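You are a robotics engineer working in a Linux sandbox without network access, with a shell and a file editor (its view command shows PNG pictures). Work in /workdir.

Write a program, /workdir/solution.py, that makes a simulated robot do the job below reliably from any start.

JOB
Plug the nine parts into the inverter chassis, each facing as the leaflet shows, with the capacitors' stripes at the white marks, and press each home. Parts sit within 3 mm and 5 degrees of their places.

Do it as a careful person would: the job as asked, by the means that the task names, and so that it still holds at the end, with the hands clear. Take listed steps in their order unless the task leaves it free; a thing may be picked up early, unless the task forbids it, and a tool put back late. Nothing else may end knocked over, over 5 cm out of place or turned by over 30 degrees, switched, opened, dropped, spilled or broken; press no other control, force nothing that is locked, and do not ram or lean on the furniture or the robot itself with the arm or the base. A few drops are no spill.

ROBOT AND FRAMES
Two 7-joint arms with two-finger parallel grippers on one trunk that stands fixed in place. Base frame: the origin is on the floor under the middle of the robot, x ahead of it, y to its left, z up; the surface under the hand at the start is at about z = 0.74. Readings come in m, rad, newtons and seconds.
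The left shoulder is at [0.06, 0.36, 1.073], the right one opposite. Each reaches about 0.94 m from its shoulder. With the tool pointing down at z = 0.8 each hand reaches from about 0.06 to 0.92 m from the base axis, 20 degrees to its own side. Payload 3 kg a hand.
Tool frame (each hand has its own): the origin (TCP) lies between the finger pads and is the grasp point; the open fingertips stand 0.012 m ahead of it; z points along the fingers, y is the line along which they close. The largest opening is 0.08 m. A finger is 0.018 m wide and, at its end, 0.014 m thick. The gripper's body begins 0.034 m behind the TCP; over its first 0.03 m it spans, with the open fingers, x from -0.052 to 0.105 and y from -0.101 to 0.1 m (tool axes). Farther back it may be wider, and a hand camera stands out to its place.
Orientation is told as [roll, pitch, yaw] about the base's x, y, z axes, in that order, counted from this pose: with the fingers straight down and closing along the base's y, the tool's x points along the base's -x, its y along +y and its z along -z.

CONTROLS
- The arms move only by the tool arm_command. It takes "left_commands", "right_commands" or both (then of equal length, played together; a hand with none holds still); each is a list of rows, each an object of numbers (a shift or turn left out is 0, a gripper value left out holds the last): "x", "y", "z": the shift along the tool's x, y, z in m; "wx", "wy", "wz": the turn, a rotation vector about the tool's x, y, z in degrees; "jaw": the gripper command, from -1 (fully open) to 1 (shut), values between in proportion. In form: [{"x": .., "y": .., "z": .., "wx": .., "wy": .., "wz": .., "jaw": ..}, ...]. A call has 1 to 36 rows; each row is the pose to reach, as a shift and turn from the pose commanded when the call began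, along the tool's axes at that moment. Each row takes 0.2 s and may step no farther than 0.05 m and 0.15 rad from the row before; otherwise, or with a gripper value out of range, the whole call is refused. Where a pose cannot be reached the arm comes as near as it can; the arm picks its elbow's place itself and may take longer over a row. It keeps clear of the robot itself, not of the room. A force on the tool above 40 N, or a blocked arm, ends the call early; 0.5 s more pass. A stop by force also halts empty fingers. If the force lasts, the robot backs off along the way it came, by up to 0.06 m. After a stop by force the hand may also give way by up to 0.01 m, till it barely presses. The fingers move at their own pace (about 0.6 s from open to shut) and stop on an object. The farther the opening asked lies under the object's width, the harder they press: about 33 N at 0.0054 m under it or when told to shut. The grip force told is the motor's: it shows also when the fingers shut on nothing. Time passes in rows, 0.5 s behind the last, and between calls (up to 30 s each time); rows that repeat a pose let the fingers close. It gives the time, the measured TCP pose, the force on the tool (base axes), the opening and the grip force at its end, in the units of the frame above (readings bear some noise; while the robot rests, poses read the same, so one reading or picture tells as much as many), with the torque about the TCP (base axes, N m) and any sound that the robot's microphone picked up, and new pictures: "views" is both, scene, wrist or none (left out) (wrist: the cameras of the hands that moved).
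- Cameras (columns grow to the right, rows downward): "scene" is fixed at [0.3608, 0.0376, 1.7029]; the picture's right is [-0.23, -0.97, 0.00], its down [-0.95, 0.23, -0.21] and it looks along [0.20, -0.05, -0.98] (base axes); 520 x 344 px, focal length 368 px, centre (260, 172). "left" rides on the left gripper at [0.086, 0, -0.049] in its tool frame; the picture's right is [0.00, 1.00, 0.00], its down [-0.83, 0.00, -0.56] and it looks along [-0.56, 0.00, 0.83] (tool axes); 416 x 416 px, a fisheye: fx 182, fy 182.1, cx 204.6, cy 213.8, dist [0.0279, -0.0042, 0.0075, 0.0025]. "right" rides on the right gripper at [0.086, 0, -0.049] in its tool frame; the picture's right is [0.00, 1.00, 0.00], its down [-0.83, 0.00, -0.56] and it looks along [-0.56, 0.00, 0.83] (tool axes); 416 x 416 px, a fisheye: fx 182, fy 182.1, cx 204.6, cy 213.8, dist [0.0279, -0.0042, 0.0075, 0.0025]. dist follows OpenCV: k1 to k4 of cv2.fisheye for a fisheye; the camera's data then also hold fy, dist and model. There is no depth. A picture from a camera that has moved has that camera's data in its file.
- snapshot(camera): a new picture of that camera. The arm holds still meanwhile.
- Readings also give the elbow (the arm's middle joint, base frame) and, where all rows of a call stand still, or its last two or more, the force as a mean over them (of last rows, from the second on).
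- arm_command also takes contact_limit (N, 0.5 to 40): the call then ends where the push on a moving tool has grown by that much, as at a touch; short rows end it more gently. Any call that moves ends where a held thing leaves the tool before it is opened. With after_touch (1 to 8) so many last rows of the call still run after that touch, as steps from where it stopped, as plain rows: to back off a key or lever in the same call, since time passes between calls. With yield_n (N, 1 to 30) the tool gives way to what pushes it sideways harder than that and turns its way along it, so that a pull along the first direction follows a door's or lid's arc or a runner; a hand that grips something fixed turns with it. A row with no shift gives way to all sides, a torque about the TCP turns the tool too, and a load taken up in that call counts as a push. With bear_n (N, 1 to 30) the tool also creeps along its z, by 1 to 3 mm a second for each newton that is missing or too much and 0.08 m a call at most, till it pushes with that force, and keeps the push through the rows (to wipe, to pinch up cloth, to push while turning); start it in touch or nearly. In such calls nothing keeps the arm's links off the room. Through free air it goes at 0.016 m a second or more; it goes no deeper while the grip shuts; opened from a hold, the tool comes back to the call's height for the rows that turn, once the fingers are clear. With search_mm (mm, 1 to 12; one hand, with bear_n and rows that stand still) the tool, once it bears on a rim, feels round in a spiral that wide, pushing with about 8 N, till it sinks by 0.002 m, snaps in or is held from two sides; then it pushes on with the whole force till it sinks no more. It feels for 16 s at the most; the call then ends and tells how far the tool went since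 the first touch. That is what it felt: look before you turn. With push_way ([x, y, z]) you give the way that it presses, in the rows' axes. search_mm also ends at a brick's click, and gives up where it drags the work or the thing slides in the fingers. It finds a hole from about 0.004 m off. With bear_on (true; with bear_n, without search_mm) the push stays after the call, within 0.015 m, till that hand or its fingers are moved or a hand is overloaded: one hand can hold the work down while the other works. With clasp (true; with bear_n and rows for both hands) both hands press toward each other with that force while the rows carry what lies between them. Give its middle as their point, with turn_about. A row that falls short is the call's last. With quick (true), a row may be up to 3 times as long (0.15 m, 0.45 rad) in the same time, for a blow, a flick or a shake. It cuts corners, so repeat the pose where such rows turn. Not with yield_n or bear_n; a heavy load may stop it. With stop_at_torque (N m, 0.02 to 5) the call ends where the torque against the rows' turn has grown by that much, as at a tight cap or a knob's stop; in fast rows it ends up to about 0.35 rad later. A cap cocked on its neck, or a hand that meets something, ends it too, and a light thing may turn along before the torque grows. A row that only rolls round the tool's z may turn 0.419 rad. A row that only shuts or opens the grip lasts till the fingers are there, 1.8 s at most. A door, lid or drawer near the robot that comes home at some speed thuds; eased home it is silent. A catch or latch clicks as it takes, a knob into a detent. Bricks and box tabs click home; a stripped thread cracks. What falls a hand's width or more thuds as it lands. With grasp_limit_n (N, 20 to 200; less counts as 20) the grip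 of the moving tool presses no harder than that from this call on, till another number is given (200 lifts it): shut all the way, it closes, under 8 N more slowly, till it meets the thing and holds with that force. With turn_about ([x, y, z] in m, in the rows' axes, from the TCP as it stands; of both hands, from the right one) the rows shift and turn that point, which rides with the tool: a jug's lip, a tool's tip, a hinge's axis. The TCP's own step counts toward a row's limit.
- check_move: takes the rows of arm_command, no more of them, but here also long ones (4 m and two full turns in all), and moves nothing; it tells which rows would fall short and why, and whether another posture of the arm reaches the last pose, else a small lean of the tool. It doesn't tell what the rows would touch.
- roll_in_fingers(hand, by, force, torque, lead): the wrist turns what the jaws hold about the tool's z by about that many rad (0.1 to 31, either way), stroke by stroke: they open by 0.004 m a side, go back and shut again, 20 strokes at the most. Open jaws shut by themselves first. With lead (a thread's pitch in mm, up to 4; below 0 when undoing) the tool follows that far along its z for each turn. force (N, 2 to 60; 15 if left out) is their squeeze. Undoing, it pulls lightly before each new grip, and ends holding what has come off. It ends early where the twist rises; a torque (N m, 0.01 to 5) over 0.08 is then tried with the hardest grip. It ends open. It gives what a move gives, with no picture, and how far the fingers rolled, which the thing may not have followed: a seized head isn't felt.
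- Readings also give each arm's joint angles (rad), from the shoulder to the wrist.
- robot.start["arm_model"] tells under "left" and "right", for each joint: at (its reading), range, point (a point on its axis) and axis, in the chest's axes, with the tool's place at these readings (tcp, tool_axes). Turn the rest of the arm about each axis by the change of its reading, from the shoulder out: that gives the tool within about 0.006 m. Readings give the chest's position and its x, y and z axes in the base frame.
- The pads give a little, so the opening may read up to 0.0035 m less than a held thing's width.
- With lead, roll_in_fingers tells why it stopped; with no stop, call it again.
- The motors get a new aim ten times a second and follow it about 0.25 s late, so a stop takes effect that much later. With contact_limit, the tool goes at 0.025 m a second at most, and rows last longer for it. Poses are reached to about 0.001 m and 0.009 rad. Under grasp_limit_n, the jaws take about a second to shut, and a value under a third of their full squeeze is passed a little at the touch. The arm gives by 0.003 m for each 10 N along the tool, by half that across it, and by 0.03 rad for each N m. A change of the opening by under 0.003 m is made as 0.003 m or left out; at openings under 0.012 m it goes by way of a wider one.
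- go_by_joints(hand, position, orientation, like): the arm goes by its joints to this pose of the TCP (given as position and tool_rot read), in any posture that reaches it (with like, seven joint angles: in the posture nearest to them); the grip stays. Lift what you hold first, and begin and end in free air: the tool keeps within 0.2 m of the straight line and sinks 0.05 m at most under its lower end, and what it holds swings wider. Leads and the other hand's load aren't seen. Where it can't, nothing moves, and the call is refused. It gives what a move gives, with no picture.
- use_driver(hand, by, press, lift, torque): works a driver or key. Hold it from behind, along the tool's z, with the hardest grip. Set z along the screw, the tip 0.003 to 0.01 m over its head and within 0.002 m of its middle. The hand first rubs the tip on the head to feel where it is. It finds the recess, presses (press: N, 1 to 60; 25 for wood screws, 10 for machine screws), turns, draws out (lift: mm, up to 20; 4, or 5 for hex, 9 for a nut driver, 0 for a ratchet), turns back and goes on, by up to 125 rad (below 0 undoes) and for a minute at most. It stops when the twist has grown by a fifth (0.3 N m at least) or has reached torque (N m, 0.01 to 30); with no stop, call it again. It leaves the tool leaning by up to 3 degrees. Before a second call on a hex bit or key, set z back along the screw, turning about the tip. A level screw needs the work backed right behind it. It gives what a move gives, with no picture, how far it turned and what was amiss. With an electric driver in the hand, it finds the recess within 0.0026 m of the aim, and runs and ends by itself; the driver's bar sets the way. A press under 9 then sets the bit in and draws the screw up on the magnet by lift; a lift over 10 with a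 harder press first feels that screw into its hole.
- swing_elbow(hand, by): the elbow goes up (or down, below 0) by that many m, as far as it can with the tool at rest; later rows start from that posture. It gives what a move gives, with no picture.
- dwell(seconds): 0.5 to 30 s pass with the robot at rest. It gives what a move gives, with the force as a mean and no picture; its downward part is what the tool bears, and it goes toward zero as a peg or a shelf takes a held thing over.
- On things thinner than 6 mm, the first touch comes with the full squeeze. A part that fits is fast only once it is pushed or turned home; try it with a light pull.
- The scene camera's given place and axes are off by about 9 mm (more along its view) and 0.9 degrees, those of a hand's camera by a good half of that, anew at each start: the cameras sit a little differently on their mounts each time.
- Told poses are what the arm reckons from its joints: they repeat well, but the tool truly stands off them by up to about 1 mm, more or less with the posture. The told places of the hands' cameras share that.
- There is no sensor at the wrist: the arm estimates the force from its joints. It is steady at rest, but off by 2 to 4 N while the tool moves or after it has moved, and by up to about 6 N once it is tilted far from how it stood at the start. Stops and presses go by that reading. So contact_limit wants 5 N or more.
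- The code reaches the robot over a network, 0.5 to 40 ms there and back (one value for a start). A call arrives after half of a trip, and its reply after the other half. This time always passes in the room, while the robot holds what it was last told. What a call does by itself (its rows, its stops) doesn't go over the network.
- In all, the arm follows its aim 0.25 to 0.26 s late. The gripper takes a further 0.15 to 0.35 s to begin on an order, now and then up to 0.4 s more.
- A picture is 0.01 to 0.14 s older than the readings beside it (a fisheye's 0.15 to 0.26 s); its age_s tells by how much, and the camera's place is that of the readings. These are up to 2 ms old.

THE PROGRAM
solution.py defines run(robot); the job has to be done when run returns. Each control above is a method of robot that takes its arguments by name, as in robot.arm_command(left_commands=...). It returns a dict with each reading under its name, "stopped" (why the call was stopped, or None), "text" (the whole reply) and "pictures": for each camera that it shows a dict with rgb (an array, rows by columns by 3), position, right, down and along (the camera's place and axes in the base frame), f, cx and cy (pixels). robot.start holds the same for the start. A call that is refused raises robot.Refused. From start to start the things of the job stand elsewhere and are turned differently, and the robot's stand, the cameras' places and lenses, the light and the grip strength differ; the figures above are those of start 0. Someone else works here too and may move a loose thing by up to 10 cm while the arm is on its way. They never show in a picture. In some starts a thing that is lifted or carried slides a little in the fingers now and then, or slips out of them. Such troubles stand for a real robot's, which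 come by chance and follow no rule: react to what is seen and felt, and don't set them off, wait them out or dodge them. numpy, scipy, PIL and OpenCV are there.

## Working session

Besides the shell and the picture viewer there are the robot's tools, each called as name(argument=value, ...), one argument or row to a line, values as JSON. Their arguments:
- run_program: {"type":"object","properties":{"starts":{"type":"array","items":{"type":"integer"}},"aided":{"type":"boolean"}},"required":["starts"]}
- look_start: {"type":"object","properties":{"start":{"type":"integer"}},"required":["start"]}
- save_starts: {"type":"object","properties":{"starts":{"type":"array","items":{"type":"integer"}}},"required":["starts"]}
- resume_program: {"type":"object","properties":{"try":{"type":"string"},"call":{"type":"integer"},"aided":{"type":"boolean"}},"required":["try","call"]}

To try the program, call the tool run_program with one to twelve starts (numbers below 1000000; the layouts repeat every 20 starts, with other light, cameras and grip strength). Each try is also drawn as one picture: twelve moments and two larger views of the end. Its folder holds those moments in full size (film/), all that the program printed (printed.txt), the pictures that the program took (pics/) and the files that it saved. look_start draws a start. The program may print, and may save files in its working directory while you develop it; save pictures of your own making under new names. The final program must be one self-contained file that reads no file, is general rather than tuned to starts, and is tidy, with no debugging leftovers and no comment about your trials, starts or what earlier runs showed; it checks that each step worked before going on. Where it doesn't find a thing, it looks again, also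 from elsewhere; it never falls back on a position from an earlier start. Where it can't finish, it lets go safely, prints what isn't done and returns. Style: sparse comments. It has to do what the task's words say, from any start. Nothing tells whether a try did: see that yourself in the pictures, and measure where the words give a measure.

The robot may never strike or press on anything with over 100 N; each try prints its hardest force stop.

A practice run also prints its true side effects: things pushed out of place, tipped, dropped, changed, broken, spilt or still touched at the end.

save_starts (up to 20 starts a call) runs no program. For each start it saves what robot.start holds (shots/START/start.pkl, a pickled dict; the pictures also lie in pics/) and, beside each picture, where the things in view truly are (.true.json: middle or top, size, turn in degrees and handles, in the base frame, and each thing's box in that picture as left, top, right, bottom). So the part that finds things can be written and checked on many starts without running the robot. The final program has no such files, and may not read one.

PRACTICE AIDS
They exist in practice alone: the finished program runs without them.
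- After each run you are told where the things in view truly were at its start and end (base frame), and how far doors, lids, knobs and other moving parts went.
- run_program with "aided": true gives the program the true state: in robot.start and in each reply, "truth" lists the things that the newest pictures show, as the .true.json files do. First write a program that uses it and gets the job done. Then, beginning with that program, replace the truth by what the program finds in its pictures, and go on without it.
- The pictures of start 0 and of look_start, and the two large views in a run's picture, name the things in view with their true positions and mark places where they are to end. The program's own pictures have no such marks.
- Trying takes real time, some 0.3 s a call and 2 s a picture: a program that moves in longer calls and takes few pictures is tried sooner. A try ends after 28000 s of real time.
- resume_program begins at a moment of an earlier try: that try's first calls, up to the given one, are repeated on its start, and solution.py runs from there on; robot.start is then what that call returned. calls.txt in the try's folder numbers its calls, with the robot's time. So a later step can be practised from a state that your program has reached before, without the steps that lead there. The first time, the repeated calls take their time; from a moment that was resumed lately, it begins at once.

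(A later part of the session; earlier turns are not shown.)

```bash
cd /workdir && cat src/d_scene.py
```

```text
# ---------------------------------------------------------------- what stands where

AREA_CORNER, AREA_SIZE, CELL = np.array([0.14, -0.8]), np.array([0.96, 1.7]), 4 * MM
GRID = AREA_CORNER + (np.indices((AREA_SIZE / CELL).round().astype(int)).transpose(1, 2, 0) + 0.5) * CELL


def outline_points(prisms, step):
    ends = Shape(prisms).ends
    return np.concatenate([np.linspace(a, b, int(np.linalg.norm(b - a) / step) + 2) for a, b in ends])


# One finger, with the strip that its tip sweeps as it closes.
FINGER_POINTS = np.unique(outline_points(fingers(0)[:2] + block(0, 0, 18, 10, 11.9, 12, HAND), 3 * MM).round(4), axis=0)
HOUSING_POINTS = np.r_[outline_points(HOUSING.prisms, 12 * MM), HOUSING.skin(14 * MM)[0]]
HOUSING_POINTS = HOUSING_POINTS[(HOUSING_POINTS[:, 2] > -0.07) | (np.arange(len(HOUSING_POINTS)) % 4 == 0)]


class Relief:
    """The height of everything on the table, by the millimetre."""

    def __init__(self, bodies, clutter=0.0):
        self.exact = cv2.resize(np.full(GRID.shape[:2], TABLE_TOP + clutter, np.float32), None, fx=CELL / MM, fy=CELL / MM)
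        known = np.zeros_like(self.exact)
        for corners in sorted((pose(p.corners) for shape, pose in bodies for p in shape.prisms),
                              key=lambda c: c[:, 2].max()):
            cv2.fillConvexPoly(known, cv2.convexHull(np.int32(self.cells(corners)[:, ::-1])), corners[:, 2].max())
        self.exact = np.maximum(self.exact, known)
        self.near, self.wide = (cv2.dilate(self.exact, np.ones((n, n), np.uint8)) for n in (3, 15))

    def cells(self, points):
        return np.clip((points[..., :2] - AREA_CORNER) / MM, 0, np.array(self.exact.shape) - 1).astype(int)

    def gaps(self, heights, points):
        cells = self.cells(points)
        return (points[..., 2] - heights[cells[..., 0], cells[..., 1]]).min(-1)

    def clearance(self, places, turns, openings):
        """How far the hand stays above everything at each of many poses."""
        found = []
        for k in range(0, len(places), 400):
            p, across = places[k:k + 400, None], turns[k:k + 400].transpose(0, 2, 1)
            finger = FINGER_POINTS + openings[k:k + 400, None, None] * (0, 0.5, 0)
            found.append(np.min([self.gaps(self.near, p + finger @ across),
                                 self.gaps(self.near, p + finger * (1, -1, 1) @ across),
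                                 self.gaps(self.wide, p + HOUSING_POINTS @ across) - MM], axis=0))
        return np.concatenate(found + [[]])


class Thing:
    """Something whose seat is its pose on a base: a tray, the chassis, a hand or nothing."""

    def __init__(self, name, shape, colour):
        self.name, self.shape, self.colour = name, shape, colour
        self.base = self.seat = None
        self.last_seen, self.ruled_out, self.missing = np.array([0.5, 0.0, TABLE_TOP]), [], False

    @property
    def known(self):
        return self.seat is not None and (not isinstance(self.base, Thing) or self.base.known)

    @property
    def pose(self):
        return self.seat if self.base is None else self.base.pose @ self.seat

    @property
    def centre(self):
        return self.pose(self.shape.centre)

    def put(self, pose, base=None):
        self.base, self.seat = base, pose if base is None else base.pose.inverse() @ pose

    def lose(self):
        if self.known:
            self.last_seen, self.ruled_out = self.centre, []
        self.base = self.seat = None


class Part(Thing):
    def __init__(self, name, kind, holder, nest, socket):
        super().__init__(name, kind.shape, kind.colour)
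        self.kind, self.holder = kind, holder
        self.nest, self.socket = Pose(np.array(nest) * MM), Pose(np.array(socket) * MM)
        self.base, self.seat = holder, self.nest
        self.undisturbed, self.pressed = True, False
        self.width, self.failed_grasps, self.stages = 0.0, [], collections.Counter()
        self.steps = self.reseats = self.vain_pulls = 0

    @property
    def held(self):
        return isinstance(self.base, Arm)

    def put(self, pose, base=None):
        """The fuse is alike all round and at both ends, so it is kept in the attitude nearest to upright."""
        if self.kind is FUSE and not isinstance(base, Arm) and abs(pose.R[2, 0]) < 0.9:
            along = pose.R[:, 0] * (-1 if base is not None and pose.R[:, 0] @ base.pose.R[:, 0] < 0 else 1)
            across = unit(np.cross(UP, along))
            pose = Pose(pose.p, np.c_[along, across, np.cross(along, across)])
        super().put(pose, base)


def spun(centres, turns, offsets, yaws, middle):
    """Poses with their middle at each centre and offset, in each attitude and at each yaw."""
    shifts = np.array([(x, y, 0) for x in offsets for y in offsets]) * MM
    spots = (np.reshape(centres, (-1, 1, 3)) + shifts).reshape(-1, 3)
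    turns = (turn(np.radians(yaws)[:, None] * UP)[:, None] @ np.array(turns)).reshape(-1, 3, 3)
    return (spots[:, None] - turns @ middle).reshape(-1, 3), np.tile(turns, (len(spots), 1, 1))


def best(scored):
    return max(scored, key=lambda entry: entry[0])


class Scene:
    def __init__(self):
        self.chassis = Thing("chassis", CHASSIS, BOARD)
        trays = {CAPACITOR_TRAY: Thing("capacitor tray", CAPACITOR_TRAY, TRAY),
                 MODULE_TRAY: Thing("module tray", MODULE_TRAY, TRAY)}
        self.trays = list(trays.values())
        self.bases = [self.chassis] + self.trays
        self.parts = [Part(name, kind, trays[shape], nest, socket) for name, kind, shape, nest, socket in LEAFLET]
        self.clutter = np.zeros(GRID.shape[:2], np.float32)

    def bodies(self, *without):
        return [(t.shape, t.pose) for t in self.bases + self.parts if t.known and t not in without] + [BENCH]

    def relief(self, *without):
        return Relief(self.bodies(*without)[:-1], self.clutter)

    def load(self, base):
        return [part for part in self.parts if part.base is base]

    def base_under(self, place):
        for base in self.bases:
            if base.known and (abs(base.pose.local(place)) < base.shape.corners.max(0))[:2].all():
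                return base
        return None

    def map_clutter(self, views):
        """Takes each large patch beyond the open table for an obstacle, rising from its edge unless it lies in front."""
        bodies, spots = self.bodies(), np.c_[GRID.reshape(-1, 2), np.full(GRID.size // 2, TABLE_TOP)]
        votes = 9.0 * (Relief(bodies[:-1]).wide[2::4, 2::4].ravel() > TABLE_TOP + MM)
        for view in views:
            pixels = view.project(spots)
            fits = colour_fit(view.read(pixels))
            shown = view.covers(pixels) & (np.linalg.norm(spots - view.pose.p, axis=1) < 0.6)
            votes += shown * ((fits[:, TABLE] > fits[:, [HAND, WHITE, METAL]].max(1) + 2) - 0.25)
        patches = ndimage.label(ndimage.binary_opening(votes.reshape(self.clutter.shape) > 0, np.ones((9, 9))))[0]
        covered = ndimage.binary_opening(patches != 1 + np.bincount(patches.ravel())[1:].argmax(), np.ones((17, 17)))
        inside = ndimage.distance_transform_edt(covered) * CELL
        self.clutter = np.float32(np.clip(1.5 * inside * (GRID[..., 0] > 0.4), 0.02, 0.28) * covered)

    def seeds(self, views, colours, heights, blur, count):
        """Places at these heights where the views show these colours and nothing known explains them."""
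        bodies, spots = self.bodies(), np.dstack([GRID, heights + 0 * self.clutter])
        total = np.zeros(self.clutter.shape)
        for view in views:
            e = Evidence(view, bodies, view.pose(UP * 0.1), 1.0, 170)
            q = e.camera.local(spots)
            cells, distance = e.cells(q), np.linalg.norm(q, axis=2)
            total += np.maximum(e.gain[:, colours].max(1), -1)[cells] * (e.depth[cells] > distance) / distance
        likely = np.where(self.clutter > 0, 0.25, 1) * (self.clutter < 0.05) * (abs(GRID[..., 0] - 0.58) < 0.32)
        total = ndimage.gaussian_filter(total * likely, blur / CELL)
        peaks = (total == ndimage.maximum_filter(total, int(4 * blur / CELL) + 3)) & (total > 0)
        return list(spots[peaks][np.argsort(-total[peaks])[:count]])

    def base_seeds(self, base, views):
        colours, level = ([BOARD], BOARD_TOP) if base is self.chassis else ([TRAY, PINK], TABLE_TOP)
        return [seed - 6 * MM * UP for seed in self.seeds(views, colours, level + 6 * MM, 0.04, 2)]

    def part_seeds(self, part, views):
        return self.seeds(views, [part.colour], self.relief().exact[2::4, 2::4] + 8 * MM, 6 * MM, 4)

    def presence(self, thing, pose, views):
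        """From -1 to 1: how well the colours in the views bear out a thing at this pose."""
        bodies, shape = self.bodies(thing), thing.shape
        gains = np.concatenate([Evidence(view, bodies, pose(shape.centre), shape.radius, 60).gains(shape, pose, True)
                                for view in views] + [[]])
        return gains.sum() / (abs(gains).sum() + 60)

    def match_base(self, base, views, centre, yaws=range(0, 360, 9), rise=0):
        """The best score and pose for the chassis or a tray, level and near the centre."""
        bodies = self.bodies(base, *self.load(base))
        evidence = [Evidence(view, bodies, centre, 0.17, 150) for view in views]
        skins = [base.shape.skin(7 * MM)]
        for part in self.load(base):
            points, normals, areas, colours = part.shape.skin(12 * MM)
            skins.append((part.seat(points), normals @ part.seat.R.T, areas, colours))
        skin = [np.concatenate(column) for column in zip(*skins)]
        skin = tuple(column[skin[1][:, 2] > 0.5] for column in skin)
        poses = spun(centre, [np.eye(3)], range(-24, 25, 12), yaws, np.zeros(3))
        return climb(evidence, skin, poses, spreads((8, 8, rise), (0, 0, 4)), keep=6, rounds=12)[0]

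    def match_part(self, part, views, centre):
        """The best score and pose for a part near the centre, however it lies."""
        bodies, shape = self.bodies(part), part.shape
        views = sorted(views, key=lambda view: np.linalg.norm(view.pose.p - centre))[:3]
        evidence = [Evidence(view, bodies, centre, shape.radius + 0.025, 90) for view in views]
        places, turns = spun(centre, part.kind.rests, (-9, -3, 3, 9), np.arange(0, 360, 20), shape.centre)
        relief = Relief(bodies[:-1])
        points = shape.skin(8 * MM)[0]
        places[:, 2] -= relief.gaps(relief.exact, places[:, None] + points @ turns.transpose(0, 2, 1))
        starts = [pose for _, pose in climb(evidence, shape.skin(5 * MM), (places, turns), spreads(3, 9), keep=20)[:8]]
        seats = [base.pose @ seat @ flat(0, 0, 0, yaw) for yaw in (0, 180)
                 for base, seat in ((part.holder, part.nest), (self.chassis, part.socket)) if base.known]

        def judged(start):
            support, pose = fit(shape, start, views, bodies, spreads(3, 10), (5, 4, 3, 2, 1.5))
            return sum(e.gains(shape, pose).sum() for e in evidence) * (0.5 + support), pose

        found = list(map(judged, starts + [seat for seat in seats if np.linalg.norm(seat(shape.centre) - centre) < 0.03]))
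        found += [judged(best(found)[1] @ half_turn) for half_turn in part.kind.half_turns]
        note("match", part.name, [(round(s), round(p.yaw), round(p.tilt)) for s, p in found])  # DEV
        return best(found)

    def calibrate(self, views):
        """Corrects the chassis' pose and the camera mount that the views share; true if the views agree."""
        chassis, bodies = self.chassis, self.bodies(self.chassis)
        for _ in range(3):
            supports = []
            for view in views:
                view.own = np.zeros(6)
                rough = self.match_base(chassis, [view], chassis.pose.p, [chassis.pose.yaw], rise=8)[1]
                support, seen = best(fit(CHASSIS, start, [view], bodies, spreads(6, 0.7), (10, 7, 5, 3, 2))
                                     for start in (chassis.pose, rough))
                view.own = view.told.twist_to(chassis.pose @ seen.inverse() @ view.pose) - view.mount
                supports.append(support)
            good = [view for view, support in zip(views, supports) if support >= 0.68 * max(supports)]
            start = flat(*chassis.pose.p[:2], BOARD_TOP, chassis.pose.yaw)
            support, pose = fit(CHASSIS, start, good, bodies, spreads((9, 9, 0.3), (0.05, 0.05, 4)), (3, 3, 2, 1.5),
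                                calibrate=True)
            note("calibrate", support, np.round(supports, 2), views[0].mount, pose.p, pose.yaw, max(np.linalg.norm(view.own[:3]) for view in good) * 1000)  # DEV
            chassis.put(pose)
            if len(good) == len(views):
                break
        return len(good) > 3 and support > 0.45 and max(np.linalg.norm(view.own[:3]) for view in good) < 3 * MM

    def confirm(self, thing, views, starts, spread, leeway=0.0, roll=0.0):
        """Fits a thing from each start, the first preferred, and puts it there if the views bear it out."""
        found = []
        for start in starts:
            thing.put(start, thing.base)
            support, pose = fit(thing.shape, start, views, self.bodies(thing), spread,
                                (7, 5, 3, 2, 1.5) if found else (4, 3, 2, 1.5), np.eye(3), roll)
            found.append((support - 0.06 * bool(found), support, pose))
        _, support, pose = best(found)
        thing.put(pose, thing.base)
        presence = self.presence(thing, pose, views)
        note("track", thing.name, support, presence, starts[0].twist_to(pose), "other" if pose is not found[0][2] else "")  # DEV
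        if thing in self.bases:
            needed = 0.45 if presence > 0.4 else 0.52
        else:
            needed = max(0.56, 0.8 - presence)
        if support + leeway <= needed:
            thing.put(starts[0], thing.base)
        return support + leeway > needed

    def track_base(self, base, views, leeway=0.0):
        """Corrects the pose of the chassis or a tray; false if it isn't near where it was."""
        start = flat(*base.pose.p[:2], BOARD_TOP if base is self.chassis else TABLE_TOP, base.pose.yaw)
        rough = self.match_base(base, views, start.p, [start.yaw])[1]
        return self.confirm(base, views, [start, rough], spreads((3, 3, 0.7), (0.15, 0.15, 2)), leeway)

    def track_part(self, part, views, leeway=0.0):
        """Corrects the pose of a part; false if it isn't near where it was."""
        shape, bodies = part.shape, self.bodies(part)
        evidence = [Evidence(view, bodies, part.centre, shape.radius + 0.02, 90) for view in views]
        roll = 15 if part.kind is CAPACITOR and part.pose.tilt > 45 else 0
        turns = [part.pose.R @ about("z", k * roll) for k in (range(-3, 4) if roll else [0])]
        poses = spun(part.centre, turns, range(-12, 13, 4), (-15, 0, 15), shape.centre)
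        rough = climb(evidence, shape.skin(4 * MM), poses, spreads((2, 2, 0), (0, 0, 6)), keep=1)[0][1]
        if part.undisturbed:
            spread = spreads((1.0, 1.0, 0.3), 0.4)
        else:
            spread = spreads((1.5, 1.5, 1.0 if part.base is self.chassis else 0.5), (1.2, 1.2, 3))
        beside = [part.pose.shifted(np.r_[way, 0]) for way in circle(0, 0, 5 * MM, 4)]
        return self.confirm(part, views, [part.pose, rough] + beside, spread, leeway, roll)

    def faces_away(self, part, views):
        """True if the views put the marks of a part's front on its back."""
        (xs, y, z, gap, faint), vote = part.kind.marks, 0.0
        tint = unit(PALETTE[part.colour] - PALETTE[part.colour].mean() / 2)
        for view, side in itertools.product(views, (-1, 1)):
            face = part.pose(MM * np.array([[(x, side * y, z + k) for x in xs] for k in range(-gap - 2, gap + 3)]))
            to = (face - view.pose.p).reshape(-1, 3)
            if (cast(self.bodies() + [view.hand], view.pose.p, unit(to))[0] > np.linalg.norm(to, axis=1)).all():
                pixels = view.project(face)
                lines = np.log(np.maximum(view.read(pixels).mean(1) @ tint, 0) + 4)
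                dark = (np.minimum(lines[:5], lines[-5:]) - lines[gap:gap + 5]).max()
                area = cv2.contourArea(cv2.convexHull(np.float32(pixels.reshape(-1, 2))))
                vote += side * np.clip(dark - faint, -faint, faint) * area
                note("ink", part.name, side, dark, area)  # DEV
        return vote > 0

    def identify(self, part, views, centre):
        """Finds how a part lies near the centre; false, and the part unknown, if it isn't there."""
        pose = self.match_part(part, views, centre)[1]
        part.put(pose, self.base_under(pose(part.shape.centre)))
        if not self.confirm(part, views, [part.pose], spreads(1, 3), 0.06):
            part.base = part.seat = None
            return False
        if part.kind.marks and self.faces_away(part, views):
            note("EVENT flipped", part.name)  # DEV
            part.seat = part.seat @ HALF_TURN
        part.undisturbed = False
        self.clutter[(np.linalg.norm(GRID - part.centre[:2], axis=2) < 0.06) & (self.clutter < 0.05)] = 0
        return True

    def track_held(self, part, view):
        """Finds where a part sits in the fingers now; it can have turned between the pads or slid, mostly down."""
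        tool, bodies, shape = part.base.pose, self.bodies(part), part.shape
        evidence = Evidence(view, bodies, part.centre, shape.radius + 0.015, 130)
        slides = [tool @ Pose(np.array([x, 0, z]) * MM, about("y", angle)) @ part.seat
                  for x in range(-8, 9, 4) for z in range(-4, 17, 4) for angle in range(-40, 41, 10)]
        poses = np.array([pose.p for pose in slides]), np.array([pose.R for pose in slides])
        climbed = climb([evidence], shape.skin(4 * MM), poses, spreads((2, 0, 2), (0, 5, 0)), tool.R, keep=2)
        starts = [(part.pose, 0.8, 1.5)] + [(part.pose.shifted(-drop * MM * UP), 1.5, 4) for drop in (2, 5, 8)]
        found = []
        for start, shift, degrees in starts + [(pose, 3, 6) for _, pose in climbed]:
            support, pose = fit(shape, start, [view], bodies, spreads((shift, 0.5, shift), (0.4, degrees, 0.4)),
                                (4, 3, 2, 1.5), tool.R, 1.5 if part.kind is CAPACITOR else 0)
            aside = np.linalg.norm((pose(part.pose.local(tool.p)) - tool.p)[:2]) / MM
            doubt = 0.08 * bool(found) + 0.12 * (not pose.is_near(part.pose, 14 * MM, 10))
            found.append((support - doubt - np.clip(0.04 * (aside - 2), 0, 0.25), pose))
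        note("held", part.name, *[f"{s:.2f} " + fmt(tool.twist_to(p @ part.seat.inverse())) for s, p in [best(found), found[0]]], np.round([f[0] for f in found], 2))  # DEV
        part.put(best(found)[1], part.base)
```

```bash
cd /workdir && cat src/f_plan.py src/g_hands.py
```

```text
# ---------------------------------------------------------------- choosing grasps and places

SPARE = 5 * MM
BARE_TABLE = Relief([])


class Grasps:
    """Tool poses in a part's frame, each with the width that it takes, the opening for it and a cost."""

    def __init__(self, places, turns, widths, openings, costs):
        self.columns = places, turns, widths, openings, costs
        self.places, self.turns, self.widths, self.openings, self.costs = self.columns

    def __getitem__(self, which):
        return Grasps(*(column[which] for column in self.columns))

    def __len__(self):
        return len(self.costs)

    def at(self, pose):
        return pose(self.places), pose.R @ self.turns

    def dearer(self, by):
        return Grasps(*self.columns[:-1], self.costs + by)

    def clear_at(self, pose, relief):
        """Those that leave the hand clear of everything with the part at a pose; close calls cost more."""
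        turns = self.at(pose)[1]
        some = self[(turns[:, 2, 2] < -0.45) & (abs(turns[:, 2, 1]) < 0.43) & (self.openings < WIDE_OPEN)]
        places, turns = some.at(pose)
        gaps = relief.clearance(places, turns, some.openings)
        return some.dearer(np.maximum(1 - gaps / (5 * MM), 0) ** 2 + 8 * turns[:, 2, 1] ** 2)[gaps > 1.2 * MM]


def variants(places, turns, widths, costs, flips=((1, 1, 1), (-1, -1, 1))):
    """Each grasp either way round, with room to spare beside the part and, dearer, with half of that."""
    return Grasps(*map(np.concatenate, zip(*(
        (places, turns * flip, widths, widths + spare, costs + extra)
        for spare, extra in ((2 * SPARE, 0), (SPARE, 1.5)) for flip in flips))))


def pinch_grasps(kind, frame, size):
    length, width, height = size
    side = 2 if kind is CAPACITOR else 2 * (length // 4 + 3)
    u, v, angle = (g.ravel() for g in np.meshgrid(
        np.arange(-side, side + 1, 2), np.arange(height / 2 + 8, -height / 2 - 9, -2), np.radians(range(-180, 180, 5))))

    def on_pad(points):
        du, dv = np.float32(points[:, 0] - u[:, None]), np.float32(points[:, 1] - v[:, None])
        sin, cos = np.float32(np.sin(angle)[:, None]), np.float32(np.cos(angle)[:, None])
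        return abs(du * cos + dv * sin), du * sin - dv * cos

    face = ((np.indices((12, 12)).reshape(2, -1).T + 0.5) / 12 - 0.5) * (length, height)
    touch = np.clip(9.5 - np.abs(on_pad(face)), 0, 1).prod(0)
    full = min(length, 18) * min(height, 18)
    cover = np.minimum(touch.mean(1) * length * height / full, 1)
    lever = touch @ face[:, 0] / (touch.sum(1) + 1e-6) + frame.p @ frame.R[:, 0] / MM
    costs = 2.5 * (1 - cover) ** 2 + 25 * np.maximum(0.3 - cover, 0) + 1 - full / 324 + (lever / 7) ** 2 + (u / 20) ** 2

    points = frame.local(outline_points(kind.shape.prisms, 4 * MM))[:, [0, 2, 1]] / MM
    hull, proud = points[ConvexHull(points[:, :2]).vertices], points[abs(points[:, 2]) > width / 2 + 1.5]
    sideways, ahead = on_pad(proud)
    good = (cover > 0.12) & (costs < 7) & (on_pad(hull)[1] > -32).all(1) & ((sideways > 12) | (ahead > 10.5)).all(1)

    turns = turn(np.outer(np.pi - angle[good], (0, 1, 0)))
    places = frame((np.c_[u, 0 * u, v][good] - 3 * turns[..., 2]) * MM)
    return places, frame.R @ turns, np.full(len(places), width * MM), costs[good]


@functools.lru_cache(None)
def firm_grasps(kind):
    return variants(*map(np.concatenate, zip(*(pinch_grasps(kind, *hold) for hold in kind.holds))))


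def rough_grasps(shape, pose):
    """Upright grasps on whatever of a body sticks up, dearer where it slopes or the touching spots are askew."""
    points, found = pose(np.r_[shape.skin(2 * MM)[0], outline_points(shape.prisms, MM)]), []
    centre = pose(shape.centre)
    for yaw, x in itertools.product(range(0, 180, 10), range(-24, 25, 4)):
        R = about("z", yaw) @ DOWN
        q = (points - centre) @ R / MM - (x, 0, 0)
        for depth in range(4, 21, 2):
            tip = q[:, 2].min() + depth
            held, near = (q[(abs(q[:, 0]) < 9 + extra) & (q[:, 2] < tip + extra)] for extra in (-1, 1.5))
            if len(held) > 20 and np.ptp(held[:, 1]) > 6:
                a, b = held[held[:, 1] < held[:, 1].min() + 0.7].mean(0), held[held[:, 1] > held[:, 1].max() - 0.7].mean(0)
                width = np.ptp(near[:, 1])
                slope, skew = (width - np.ptp(held[:, 1])) / 5, np.linalg.norm((b - a)[::2]) / width
                place = centre + R @ (x, near[:, 1].min() + width / 2, tip - 12) * MM
                cost = 20 * slope ** 2 + 40 * skew ** 2 + abs(x) / 6 + 16 / depth
                found.append((pose.local(place), pose.R.T @ R, width * MM, cost))
    return variants(*map(np.array, zip(*found)))


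class Plan:
    """One hand takes a part and brings it to a seat on a base, or on the table."""

    def __init__(self, cost, arm, grasp, base, seat):
        self.cost, self.arm, self.base, self.seat = cost, arm, base, seat
        self.grasp, self.width, self.opening = Pose(grasp.places, grasp.turns), grasp.widths, grasp.openings
        self.stage, self.rough = (base, *seat.R[2].round(1)), False

    @property
    def goal(self):
        return self.seat if self.base is None else self.base.pose @ self.seat

    def is_clear(self, grasp, relief, least):
        tool = self.goal @ grasp
        return relief.clearance(tool.p[None], tool.R[None], self.opening[None])[0] > least


class Planner:
    """Finds ways to bring a part home or else to a handier place."""

    def __init__(self, scene, arms, part):
        self.scene, self.part, self.both = scene, part, arms
        self.arms = [part.base] if part.held else arms
        self.relief, self.out_of_reach = scene.relief(part), []
        self.home = scene.chassis.pose @ part.socket if scene.chassis.known else part.pose
        if part.held:
            grasp = part.seat.inverse()
            self.grasps = variants(grasp.p[None], grasp.R[None], np.array([part.width]), np.zeros(1), flips=[1])
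        else:
            self.grasps = self.usable(firm_grasps(part.kind))

    def usable(self, grasps):
        grasps = grasps.clear_at(self.part.pose, self.relief)
        for failed in self.part.failed_grasps:
            grasps = grasps.dearer(1.5 * ((grasps.turns * failed.R).sum((1, 2)) > 2.85))
        return grasps

    def effort(self, arm, grasps, pose):
        places, turns = grasps.at(pose)
        barred = arm.wrist_gaps(self.relief, places, turns) < 5 * MM
        for other, tool in self.out_of_reach:
            if other is arm:
                barred |= (np.linalg.norm(places - tool.p, axis=1) < 0.05) & ((turns * tool.R).sum((1, 2)) > 2.93)
        return arm.strain(places, turns) + 99 * barred

    def picks(self, arm, grasps):
        """The grasps, with the arm's effort in taking the part added to their costs."""
        return grasps if self.part.held else grasps.dearer(self.effort(arm, grasps, self.part.pose))

    def option(self, arm, picks, base, seat, extra):
        """The cheapest plan, if there is any, that takes the part to a seat; seats tried before cost more."""
        costs = picks.costs + self.effort(arm, picks, seat if base is None else base.pose @ seat)
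        if not (costs < 60).any():
            return []
        plan = Plan(costs.min() + extra, arm, picks[costs.argmin()], base, seat)
        plan.cost += 6 * self.part.stages[plan.stage]
        return [plan]

    def still_to_do(self, pose):
        """A guess at the cost of the steps that follow once the part lies at a pose."""
        if pose.tilt < 10:
            holds = [about("z", yaw) @ DOWN for yaw in (0, 180)]
            return 6 + min(arm.strain(pose.p, pose.R @ hold) + arm.strain(self.home.p, self.home.R @ hold)
                           for arm in self.both for hold in holds)
        # A card on its back has to be turned onto an edge first.
        x, y, _, steps = (*-pose.R[:, 0], 2) if self.part.kind is CARD and pose.R[2, 1] < -0.9 else (*pose.R[:, 2], 1)
        hold = about("z", np.degrees(np.arctan2(y, x))) @ about("y", min(50, pose.tilt / 2)) @ DOWN
        return 10 * steps + pose.tilt / 8 + min(arm.strain(pose.p, hold) for arm in self.both)

    def to_slot(self, base, seat, extra):
        """Pressing a part in wants a good hold and an upright hand."""
        goal = base.pose @ seat
        some = self.grasps.clear_at(goal, self.relief)
        some = some.dearer(0.6 * some.costs + 2 * np.maximum(lean_of(some.at(goal)[1]) / 0.3 - 1, 0) ** 2)
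        return sum((self.option(arm, self.picks(arm, some), base, seat, extra) for arm in self.arms), [])

    def to_nest(self):
        part, relief, found = self.part, self.relief, []
        if part.holder.known and (part.held or np.linalg.norm(part.pose.p - part.holder.pose(part.nest.p)) > 5 * MM):
            for seat in (part.nest, part.nest @ HALF_TURN):
                nest = part.holder.pose @ seat
                if relief.gaps(relief.exact, nest(part.shape.skin(4 * MM)[0])) > -10 * MM:
                    found += self.to_slot(part.holder, seat, self.still_to_do(nest) + 2)
        return found

    def to_table(self, grasps, rest, risk):
        part, found = self.part, []
        middle, depth = rest @ part.shape.centre * (1, 1, 0), (part.shape.corners @ rest[2]).min()
        lying = Pose(-middle - depth * UP, rest)
        grasps = grasps.clear_at(flat(*self.spots[0]) @ lying, BARE_TABLE)
        for arm in self.arms if len(grasps) else []:
            picks = self.picks(arm, grasps)
            picks = picks[np.argsort(picks.costs + 4 * lean_of(picks.at(lying)[1]) ** 2)[:200]]
            for (k, spot), yaw in itertools.product(enumerate(self.spots), range(0, 360, 30)):
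                seat = flat(*spot, yaw) @ lying
                found += self.option(arm, picks, None, seat, self.still_to_do(seat) + risk + 0.2 * k)
        return found

    def spots(self):
        """A few well separated places on the table with much room round them."""
        room = ndimage.distance_transform_edt(self.relief.exact[2::4, 2::4] < TABLE_TOP + MM) * CELL
        cost = (np.linalg.norm(GRID - (self.part.pose.p + self.home.p)[:2] / 2, axis=2)
                + 6 * np.maximum(0.15 - room, 0) + 5 * np.maximum(0.36 - GRID[..., 0], 0))
        spots = []
        for _ in range(5):
            spots.append(np.r_[GRID.reshape(-1, 2)[cost.argmin()], TABLE_TOP])
            cost[np.linalg.norm(GRID - spots[-1][:2], axis=2) < 0.12] = np.inf
        return spots

    def cheapest(self, plans):
        ranked = sorted(plans, key=lambda plan: plan.cost)
        return next((plan for plan in ranked if plan.is_clear(plan.grasp, self.relief, MM)), None)

    def best(self, homeward):
        """The easy way home, else the best detour, else any way to get the part out into the open, else None."""
        part = self.part
        plans = self.to_slot(self.scene.chassis, part.socket, 0) if homeward else []
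        if all(plan.cost > 10 for plan in plans):
            plans += self.to_nest() + self.to_table(self.grasps, np.eye(3), 5)
            plans += sum((self.to_table(self.grasps, rest, 0) for rest in part.kind.steady), [])
        plan = self.cheapest(plans)
        if plan is None:
            plans = self.to_table(self.grasps, part.pose.R, 0)
            if not part.held:
                plans += self.to_table(self.usable(rough_grasps(part.shape, part.pose)), part.pose.R, 2)
            plan = self.cheapest(plans)
            if plan:
                plan.rough = True
        return plan


# ---------------------------------------------------------------- moving about and looking

class Hands:
    """Both arms, of which one works while the other rests."""

    def __init__(self, robot, scene):
        self.robot, self.scene = robot, scene
        self.arms = [Arm(robot, "left"), Arm(robot, "right")]

    def view(self, arm, reply):
        view = arm.view(reply["pictures"][arm.side])
        keep(view, arm, reply['pictures'][arm.side]['rgb'])  # DEV
        return view.balance(self.scene.bodies())

    def look(self, arm):
        return self.view(arm, self.robot.snapshot(camera=arm.side))

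    def headroom(self, arm, relief, places, turns, opening):
        """How far the hand and what it holds stay above everything at these poses."""
        gaps = [relief.clearance(places, turns, np.full(len(places), opening)), arm.wrist_gaps(relief, places, turns)]
        for part in self.scene.load(arm):
            points = part.seat(part.shape.skin(4 * MM)[0])
            gaps.append(relief.gaps(relief.wide, places[:, None] + points @ turns.transpose(0, 2, 1)))
        return np.min(gaps, axis=0)

    def above(self, arm, pose, opening, relief):
        """The pose drawn back, square to the fingers' closing line, till it is clear of everything."""
        way = unit(UP - pose.R[2, 1] * pose.R[:, 1])
        for _ in range(3):
            pose = pose.shifted(way * max(0.02 - self.headroom(arm, relief, pose.p[None], pose.R[None], opening)[0], 0))
        return pose

    def give_way(self, arm):
        for other in self.arms:
            if other is not arm and np.linalg.norm(other.pose.p - other.rest_pose.p) > 0.02:
                self.travel(other, other.rest_pose)

    def travel(self, arm, goal, opening=None):
        """Goes up, across and down to the goal, or to as far above it as keeps the hand clear of everything."""
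        if goal is not arm.rest_pose:
            self.give_way(arm)
        relief, start = self.scene.relief(*self.scene.load(arm)), arm.pose
        goal = self.above(arm, goal, opening or arm.width, relief)
        places, turns = arm.route(start, goal, 8 * MM, 0.07)
        level = max((places[:, 2] - self.headroom(arm, relief, places, turns, width)).max() + 0.018
                    for width in (arm.width, opening or arm.width))
        corners = [pose.shifted(UP * (level - pose.p[2])) for pose in (start, goal) if level > pose.p[2] + MM]
        arm.move(corners + [goal], opening)
        arm.idle_force = arm.reading("wrist_force")[2]

    def circle_over(self, place, rolls=(-115, 0, 115), arm=None):
        """Pictures from several sides over a place, by the hand that holds something or else the nearer one."""
        arm = arm or min(self.arms, key=lambda a: (not self.scene.load(a), np.linalg.norm(place - a.shoulder)))
        offset = np.maximum(place, (0.3, -1, 0)) - arm.shoulder
        offset[:2] = unit(offset[:2]) * np.clip(np.linalg.norm(offset[:2]), 0.36, 0.74)
        views = []
        for roll in rolls[::-1] if arm.roll > 0 else rolls:
            self.travel(arm, arm.facing(arm.shoulder + offset, roll), None if self.scene.load(arm) else WIDE_OPEN)
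            views.append(self.look(arm))
        return views

    def withdraw(self, arm):
        """Notes a part that has fallen, lets go of anything caught by mistake and lifts the hand clear."""
        arm.call(self.robot.dwell, seconds=1.5)
        for part in self.scene.load(arm):
            if arm.width < part.width - 3 * MM:
                note("EVENT dropped", part.name, part.centre)  # DEV
                part.lose()
        if not self.scene.load(arm) and arm.width > 3 * MM and arm.reading("finger_force") > 10:
            arm.set_jaws(arm.width + 2 * SPARE)
        if arm.pose.p[2] < TABLE_TOP + 0.14:
            arm.move([arm.pose.shifted(0.04 * UP)], within=0.02)
        if arm.tangled:
            arm.untangle()


class Finder:
    """Finds the things, at first and after they have moved."""
    LOOKOUTS = [np.array([x, y, TABLE_TOP + 0.23]) for x in (0.38, 0.62) for y in (-0.5, -0.17, 0.17, 0.5)]

    def __init__(self, hands):
        self.hands, self.scene = hands, hands.scene
        self.album, self.leeway = [hands.view(arm, hands.robot.start) for arm in hands.arms], 0.0

    def search(self, thing, examine, views):
        """Looks for a thing in the views and then from one place after another; true if its pose is known."""
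        if not thing.known and not thing.missing and not (views and examine(thing, views)):
            thing.ruled_out = []
            spots = sorted(self.LOOKOUTS, key=lambda spot: np.linalg.norm(spot - thing.last_seen))
            if not any(examine(thing, self.hands.circle_over(spot)) for spot in spots):
                print(f"{thing.name}: it isn't in sight")
                thing.missing = True
        return thing.known

    def calibrate(self, arm):
        """Finds how the hand's camera sits on its mount, from views of the chassis; true if that worked."""
        scene, hands, chassis = self.scene, self.hands, self.scene.chassis
        views = hands.circle_over(chassis.pose.p + 0.10 * UP, (-135, -45, 45, 135), arm)
        hands.travel(arm, arm.facing(arm.pose.p - 0.025 * UP, 90 * np.sign(arm.roll)) @ Pose(R=about("y", 22)))
        views.append(hands.look(arm))
        chassis.lose()
        centres = [chassis.last_seen * (1, 1, 0) + BOARD_TOP * UP] + scene.base_seeds(chassis, views[1:4:2])[:1]
        chassis.put(best(scene.match_base(chassis, views[1:4:2], centre) for centre in centres)[1])
        if scene.calibrate(views):
            self.album += views
            return True
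        arm.mount[:] = 0
        return False

    def examine_chassis(self, chassis, views):
        for centre in self.scene.base_seeds(chassis, views):
            chassis.put(self.scene.match_base(chassis, views, centre)[1])
            if all(arm.mount.any() or self.calibrate(arm) or self.calibrate(arm) for arm in self.hands.arms):
                return True
            chassis.lose()
        return False

    def examine_base(self, base, views):
        """Looks closely at the likeliest places of the chassis or a tray; true if it is at one of them."""
        scene = self.scene
        for centre in scene.base_seeds(base, views):
            close = self.hands.circle_over(centre + 0.11 * UP)
            self.album += close
            rivals = [other for other in scene.bases if not other.known and other.colour == base.colour]
            _, pose, found = best(scene.match_base(other, close, centre) + (other,) for other in rivals)
            found.put(pose)
            if not scene.track_base(found, close):
                found.lose()
                continue
            for part in scene.load(found):
                note("nest", part.name, scene.presence(part, part.pose, close))  # DEV
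                if scene.presence(part, part.pose, close) < 0.2:
                    part.lose()
            if base.known:
                return True
        return False

    def sightings(self, part, views):
        """The poses at which the views may show a part, the likeliest first."""
        scene = self.scene
        centres = [part.last_seen] + scene.part_seeds(part, views)
        note("seeds", part.name, np.array(centres))  # DEV
        matches = sorted((scene.match_part(part, views, centre) for centre in centres), key=lambda match: -match[0])
        return [pose for _, pose in matches if scene.presence(part, pose, views) > 0.15]

    def close_views(self, part, pose):
        """Pictures from all round a part that may lie at this pose; meanwhile it counts as an obstacle."""
        part.put(pose)
        try:
            return self.hands.circle_over(part.centre + 0.055 * UP)
        finally:
            part.base = part.seat = None

    def examine_part(self, part, views):
        """Looks closely at the likeliest places of a part; true if it is at one of them."""
        poses, enough = self.sightings(part, views), len(part.ruled_out) + 4
        while poses and len(part.ruled_out) < enough:
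            pose = poses.pop(0)
            centre = pose(part.shape.centre)
            if all(np.linalg.norm(centre - other) > 0.015 for other in part.ruled_out):
                close = self.close_views(part, pose)
                if self.scene.identify(part, close, centre):
                    note("found", part.name, part.centre, part.pose.yaw, part.pose.tilt)  # DEV
                    return True
                part.ruled_out.append(centre)
                poses = self.sightings(part, close)[:1] + poses
        return False

    def survey(self):
        """Finds everything for the first time; after a mishap it goes on with what is still unknown."""
        scene = self.scene
        for arm in self.hands.arms:
            self.hands.withdraw(arm)
            if not arm.mount.any():
                scene.chassis.lose()
        if not self.search(scene.chassis, self.examine_chassis, self.album[:2]):
            return
        for tray in scene.trays:
            self.search(tray, self.examine_base, self.album[:2] + self.album[2::3])
        scene.map_clutter(self.album)
        for part in scene.parts:
            if not part.known:
                self.examine_part(part, self.album[:2] + self.album[-6:])

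    def review(self, place, suspects):
        """Looks round a place again, closely at the suspect parts, and finds what has moved."""
        scene = self.scene
        views = self.hands.circle_over(np.r_[place[:2], TABLE_TOP + 0.16])
        near = [t for t in scene.bases + scene.parts if t.known and np.linalg.norm(t.centre[:2] - place[:2]) < 0.2]
        for base in scene.bases:
            if base in near and not scene.track_base(base, views):
                base.lose()
        for base in scene.bases:
            self.search(base, self.examine_base, views)
        for part in scene.parts:
            if part in near and part.known and not part.held:
                if part not in suspects:
                    trusted = scene.presence(part, part.pose, views) > -0.4
                else:
                    trusted = (part.undisturbed or part.pressed) and (
                        scene.track_part(part, views) or scene.presence(part, part.pose, views) > 0.3)
                if not trusted:
                    part.lose()
        for part in scene.parts:
            if not (part.known or part.missing or any(other.held for other in scene.parts)):
                self.examine_part(part, views)
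        self.leeway = 0.15

    def check(self, thing, view):
        """Corrects the pose of a thing from one view, which may be less clear just after a review."""
        track = self.scene.track_part if isinstance(thing, Part) else self.scene.track_base
        if thing is not None and not track(thing, [view], self.leeway):
            raise Trouble(f"the {thing.name} isn't where it was")
```

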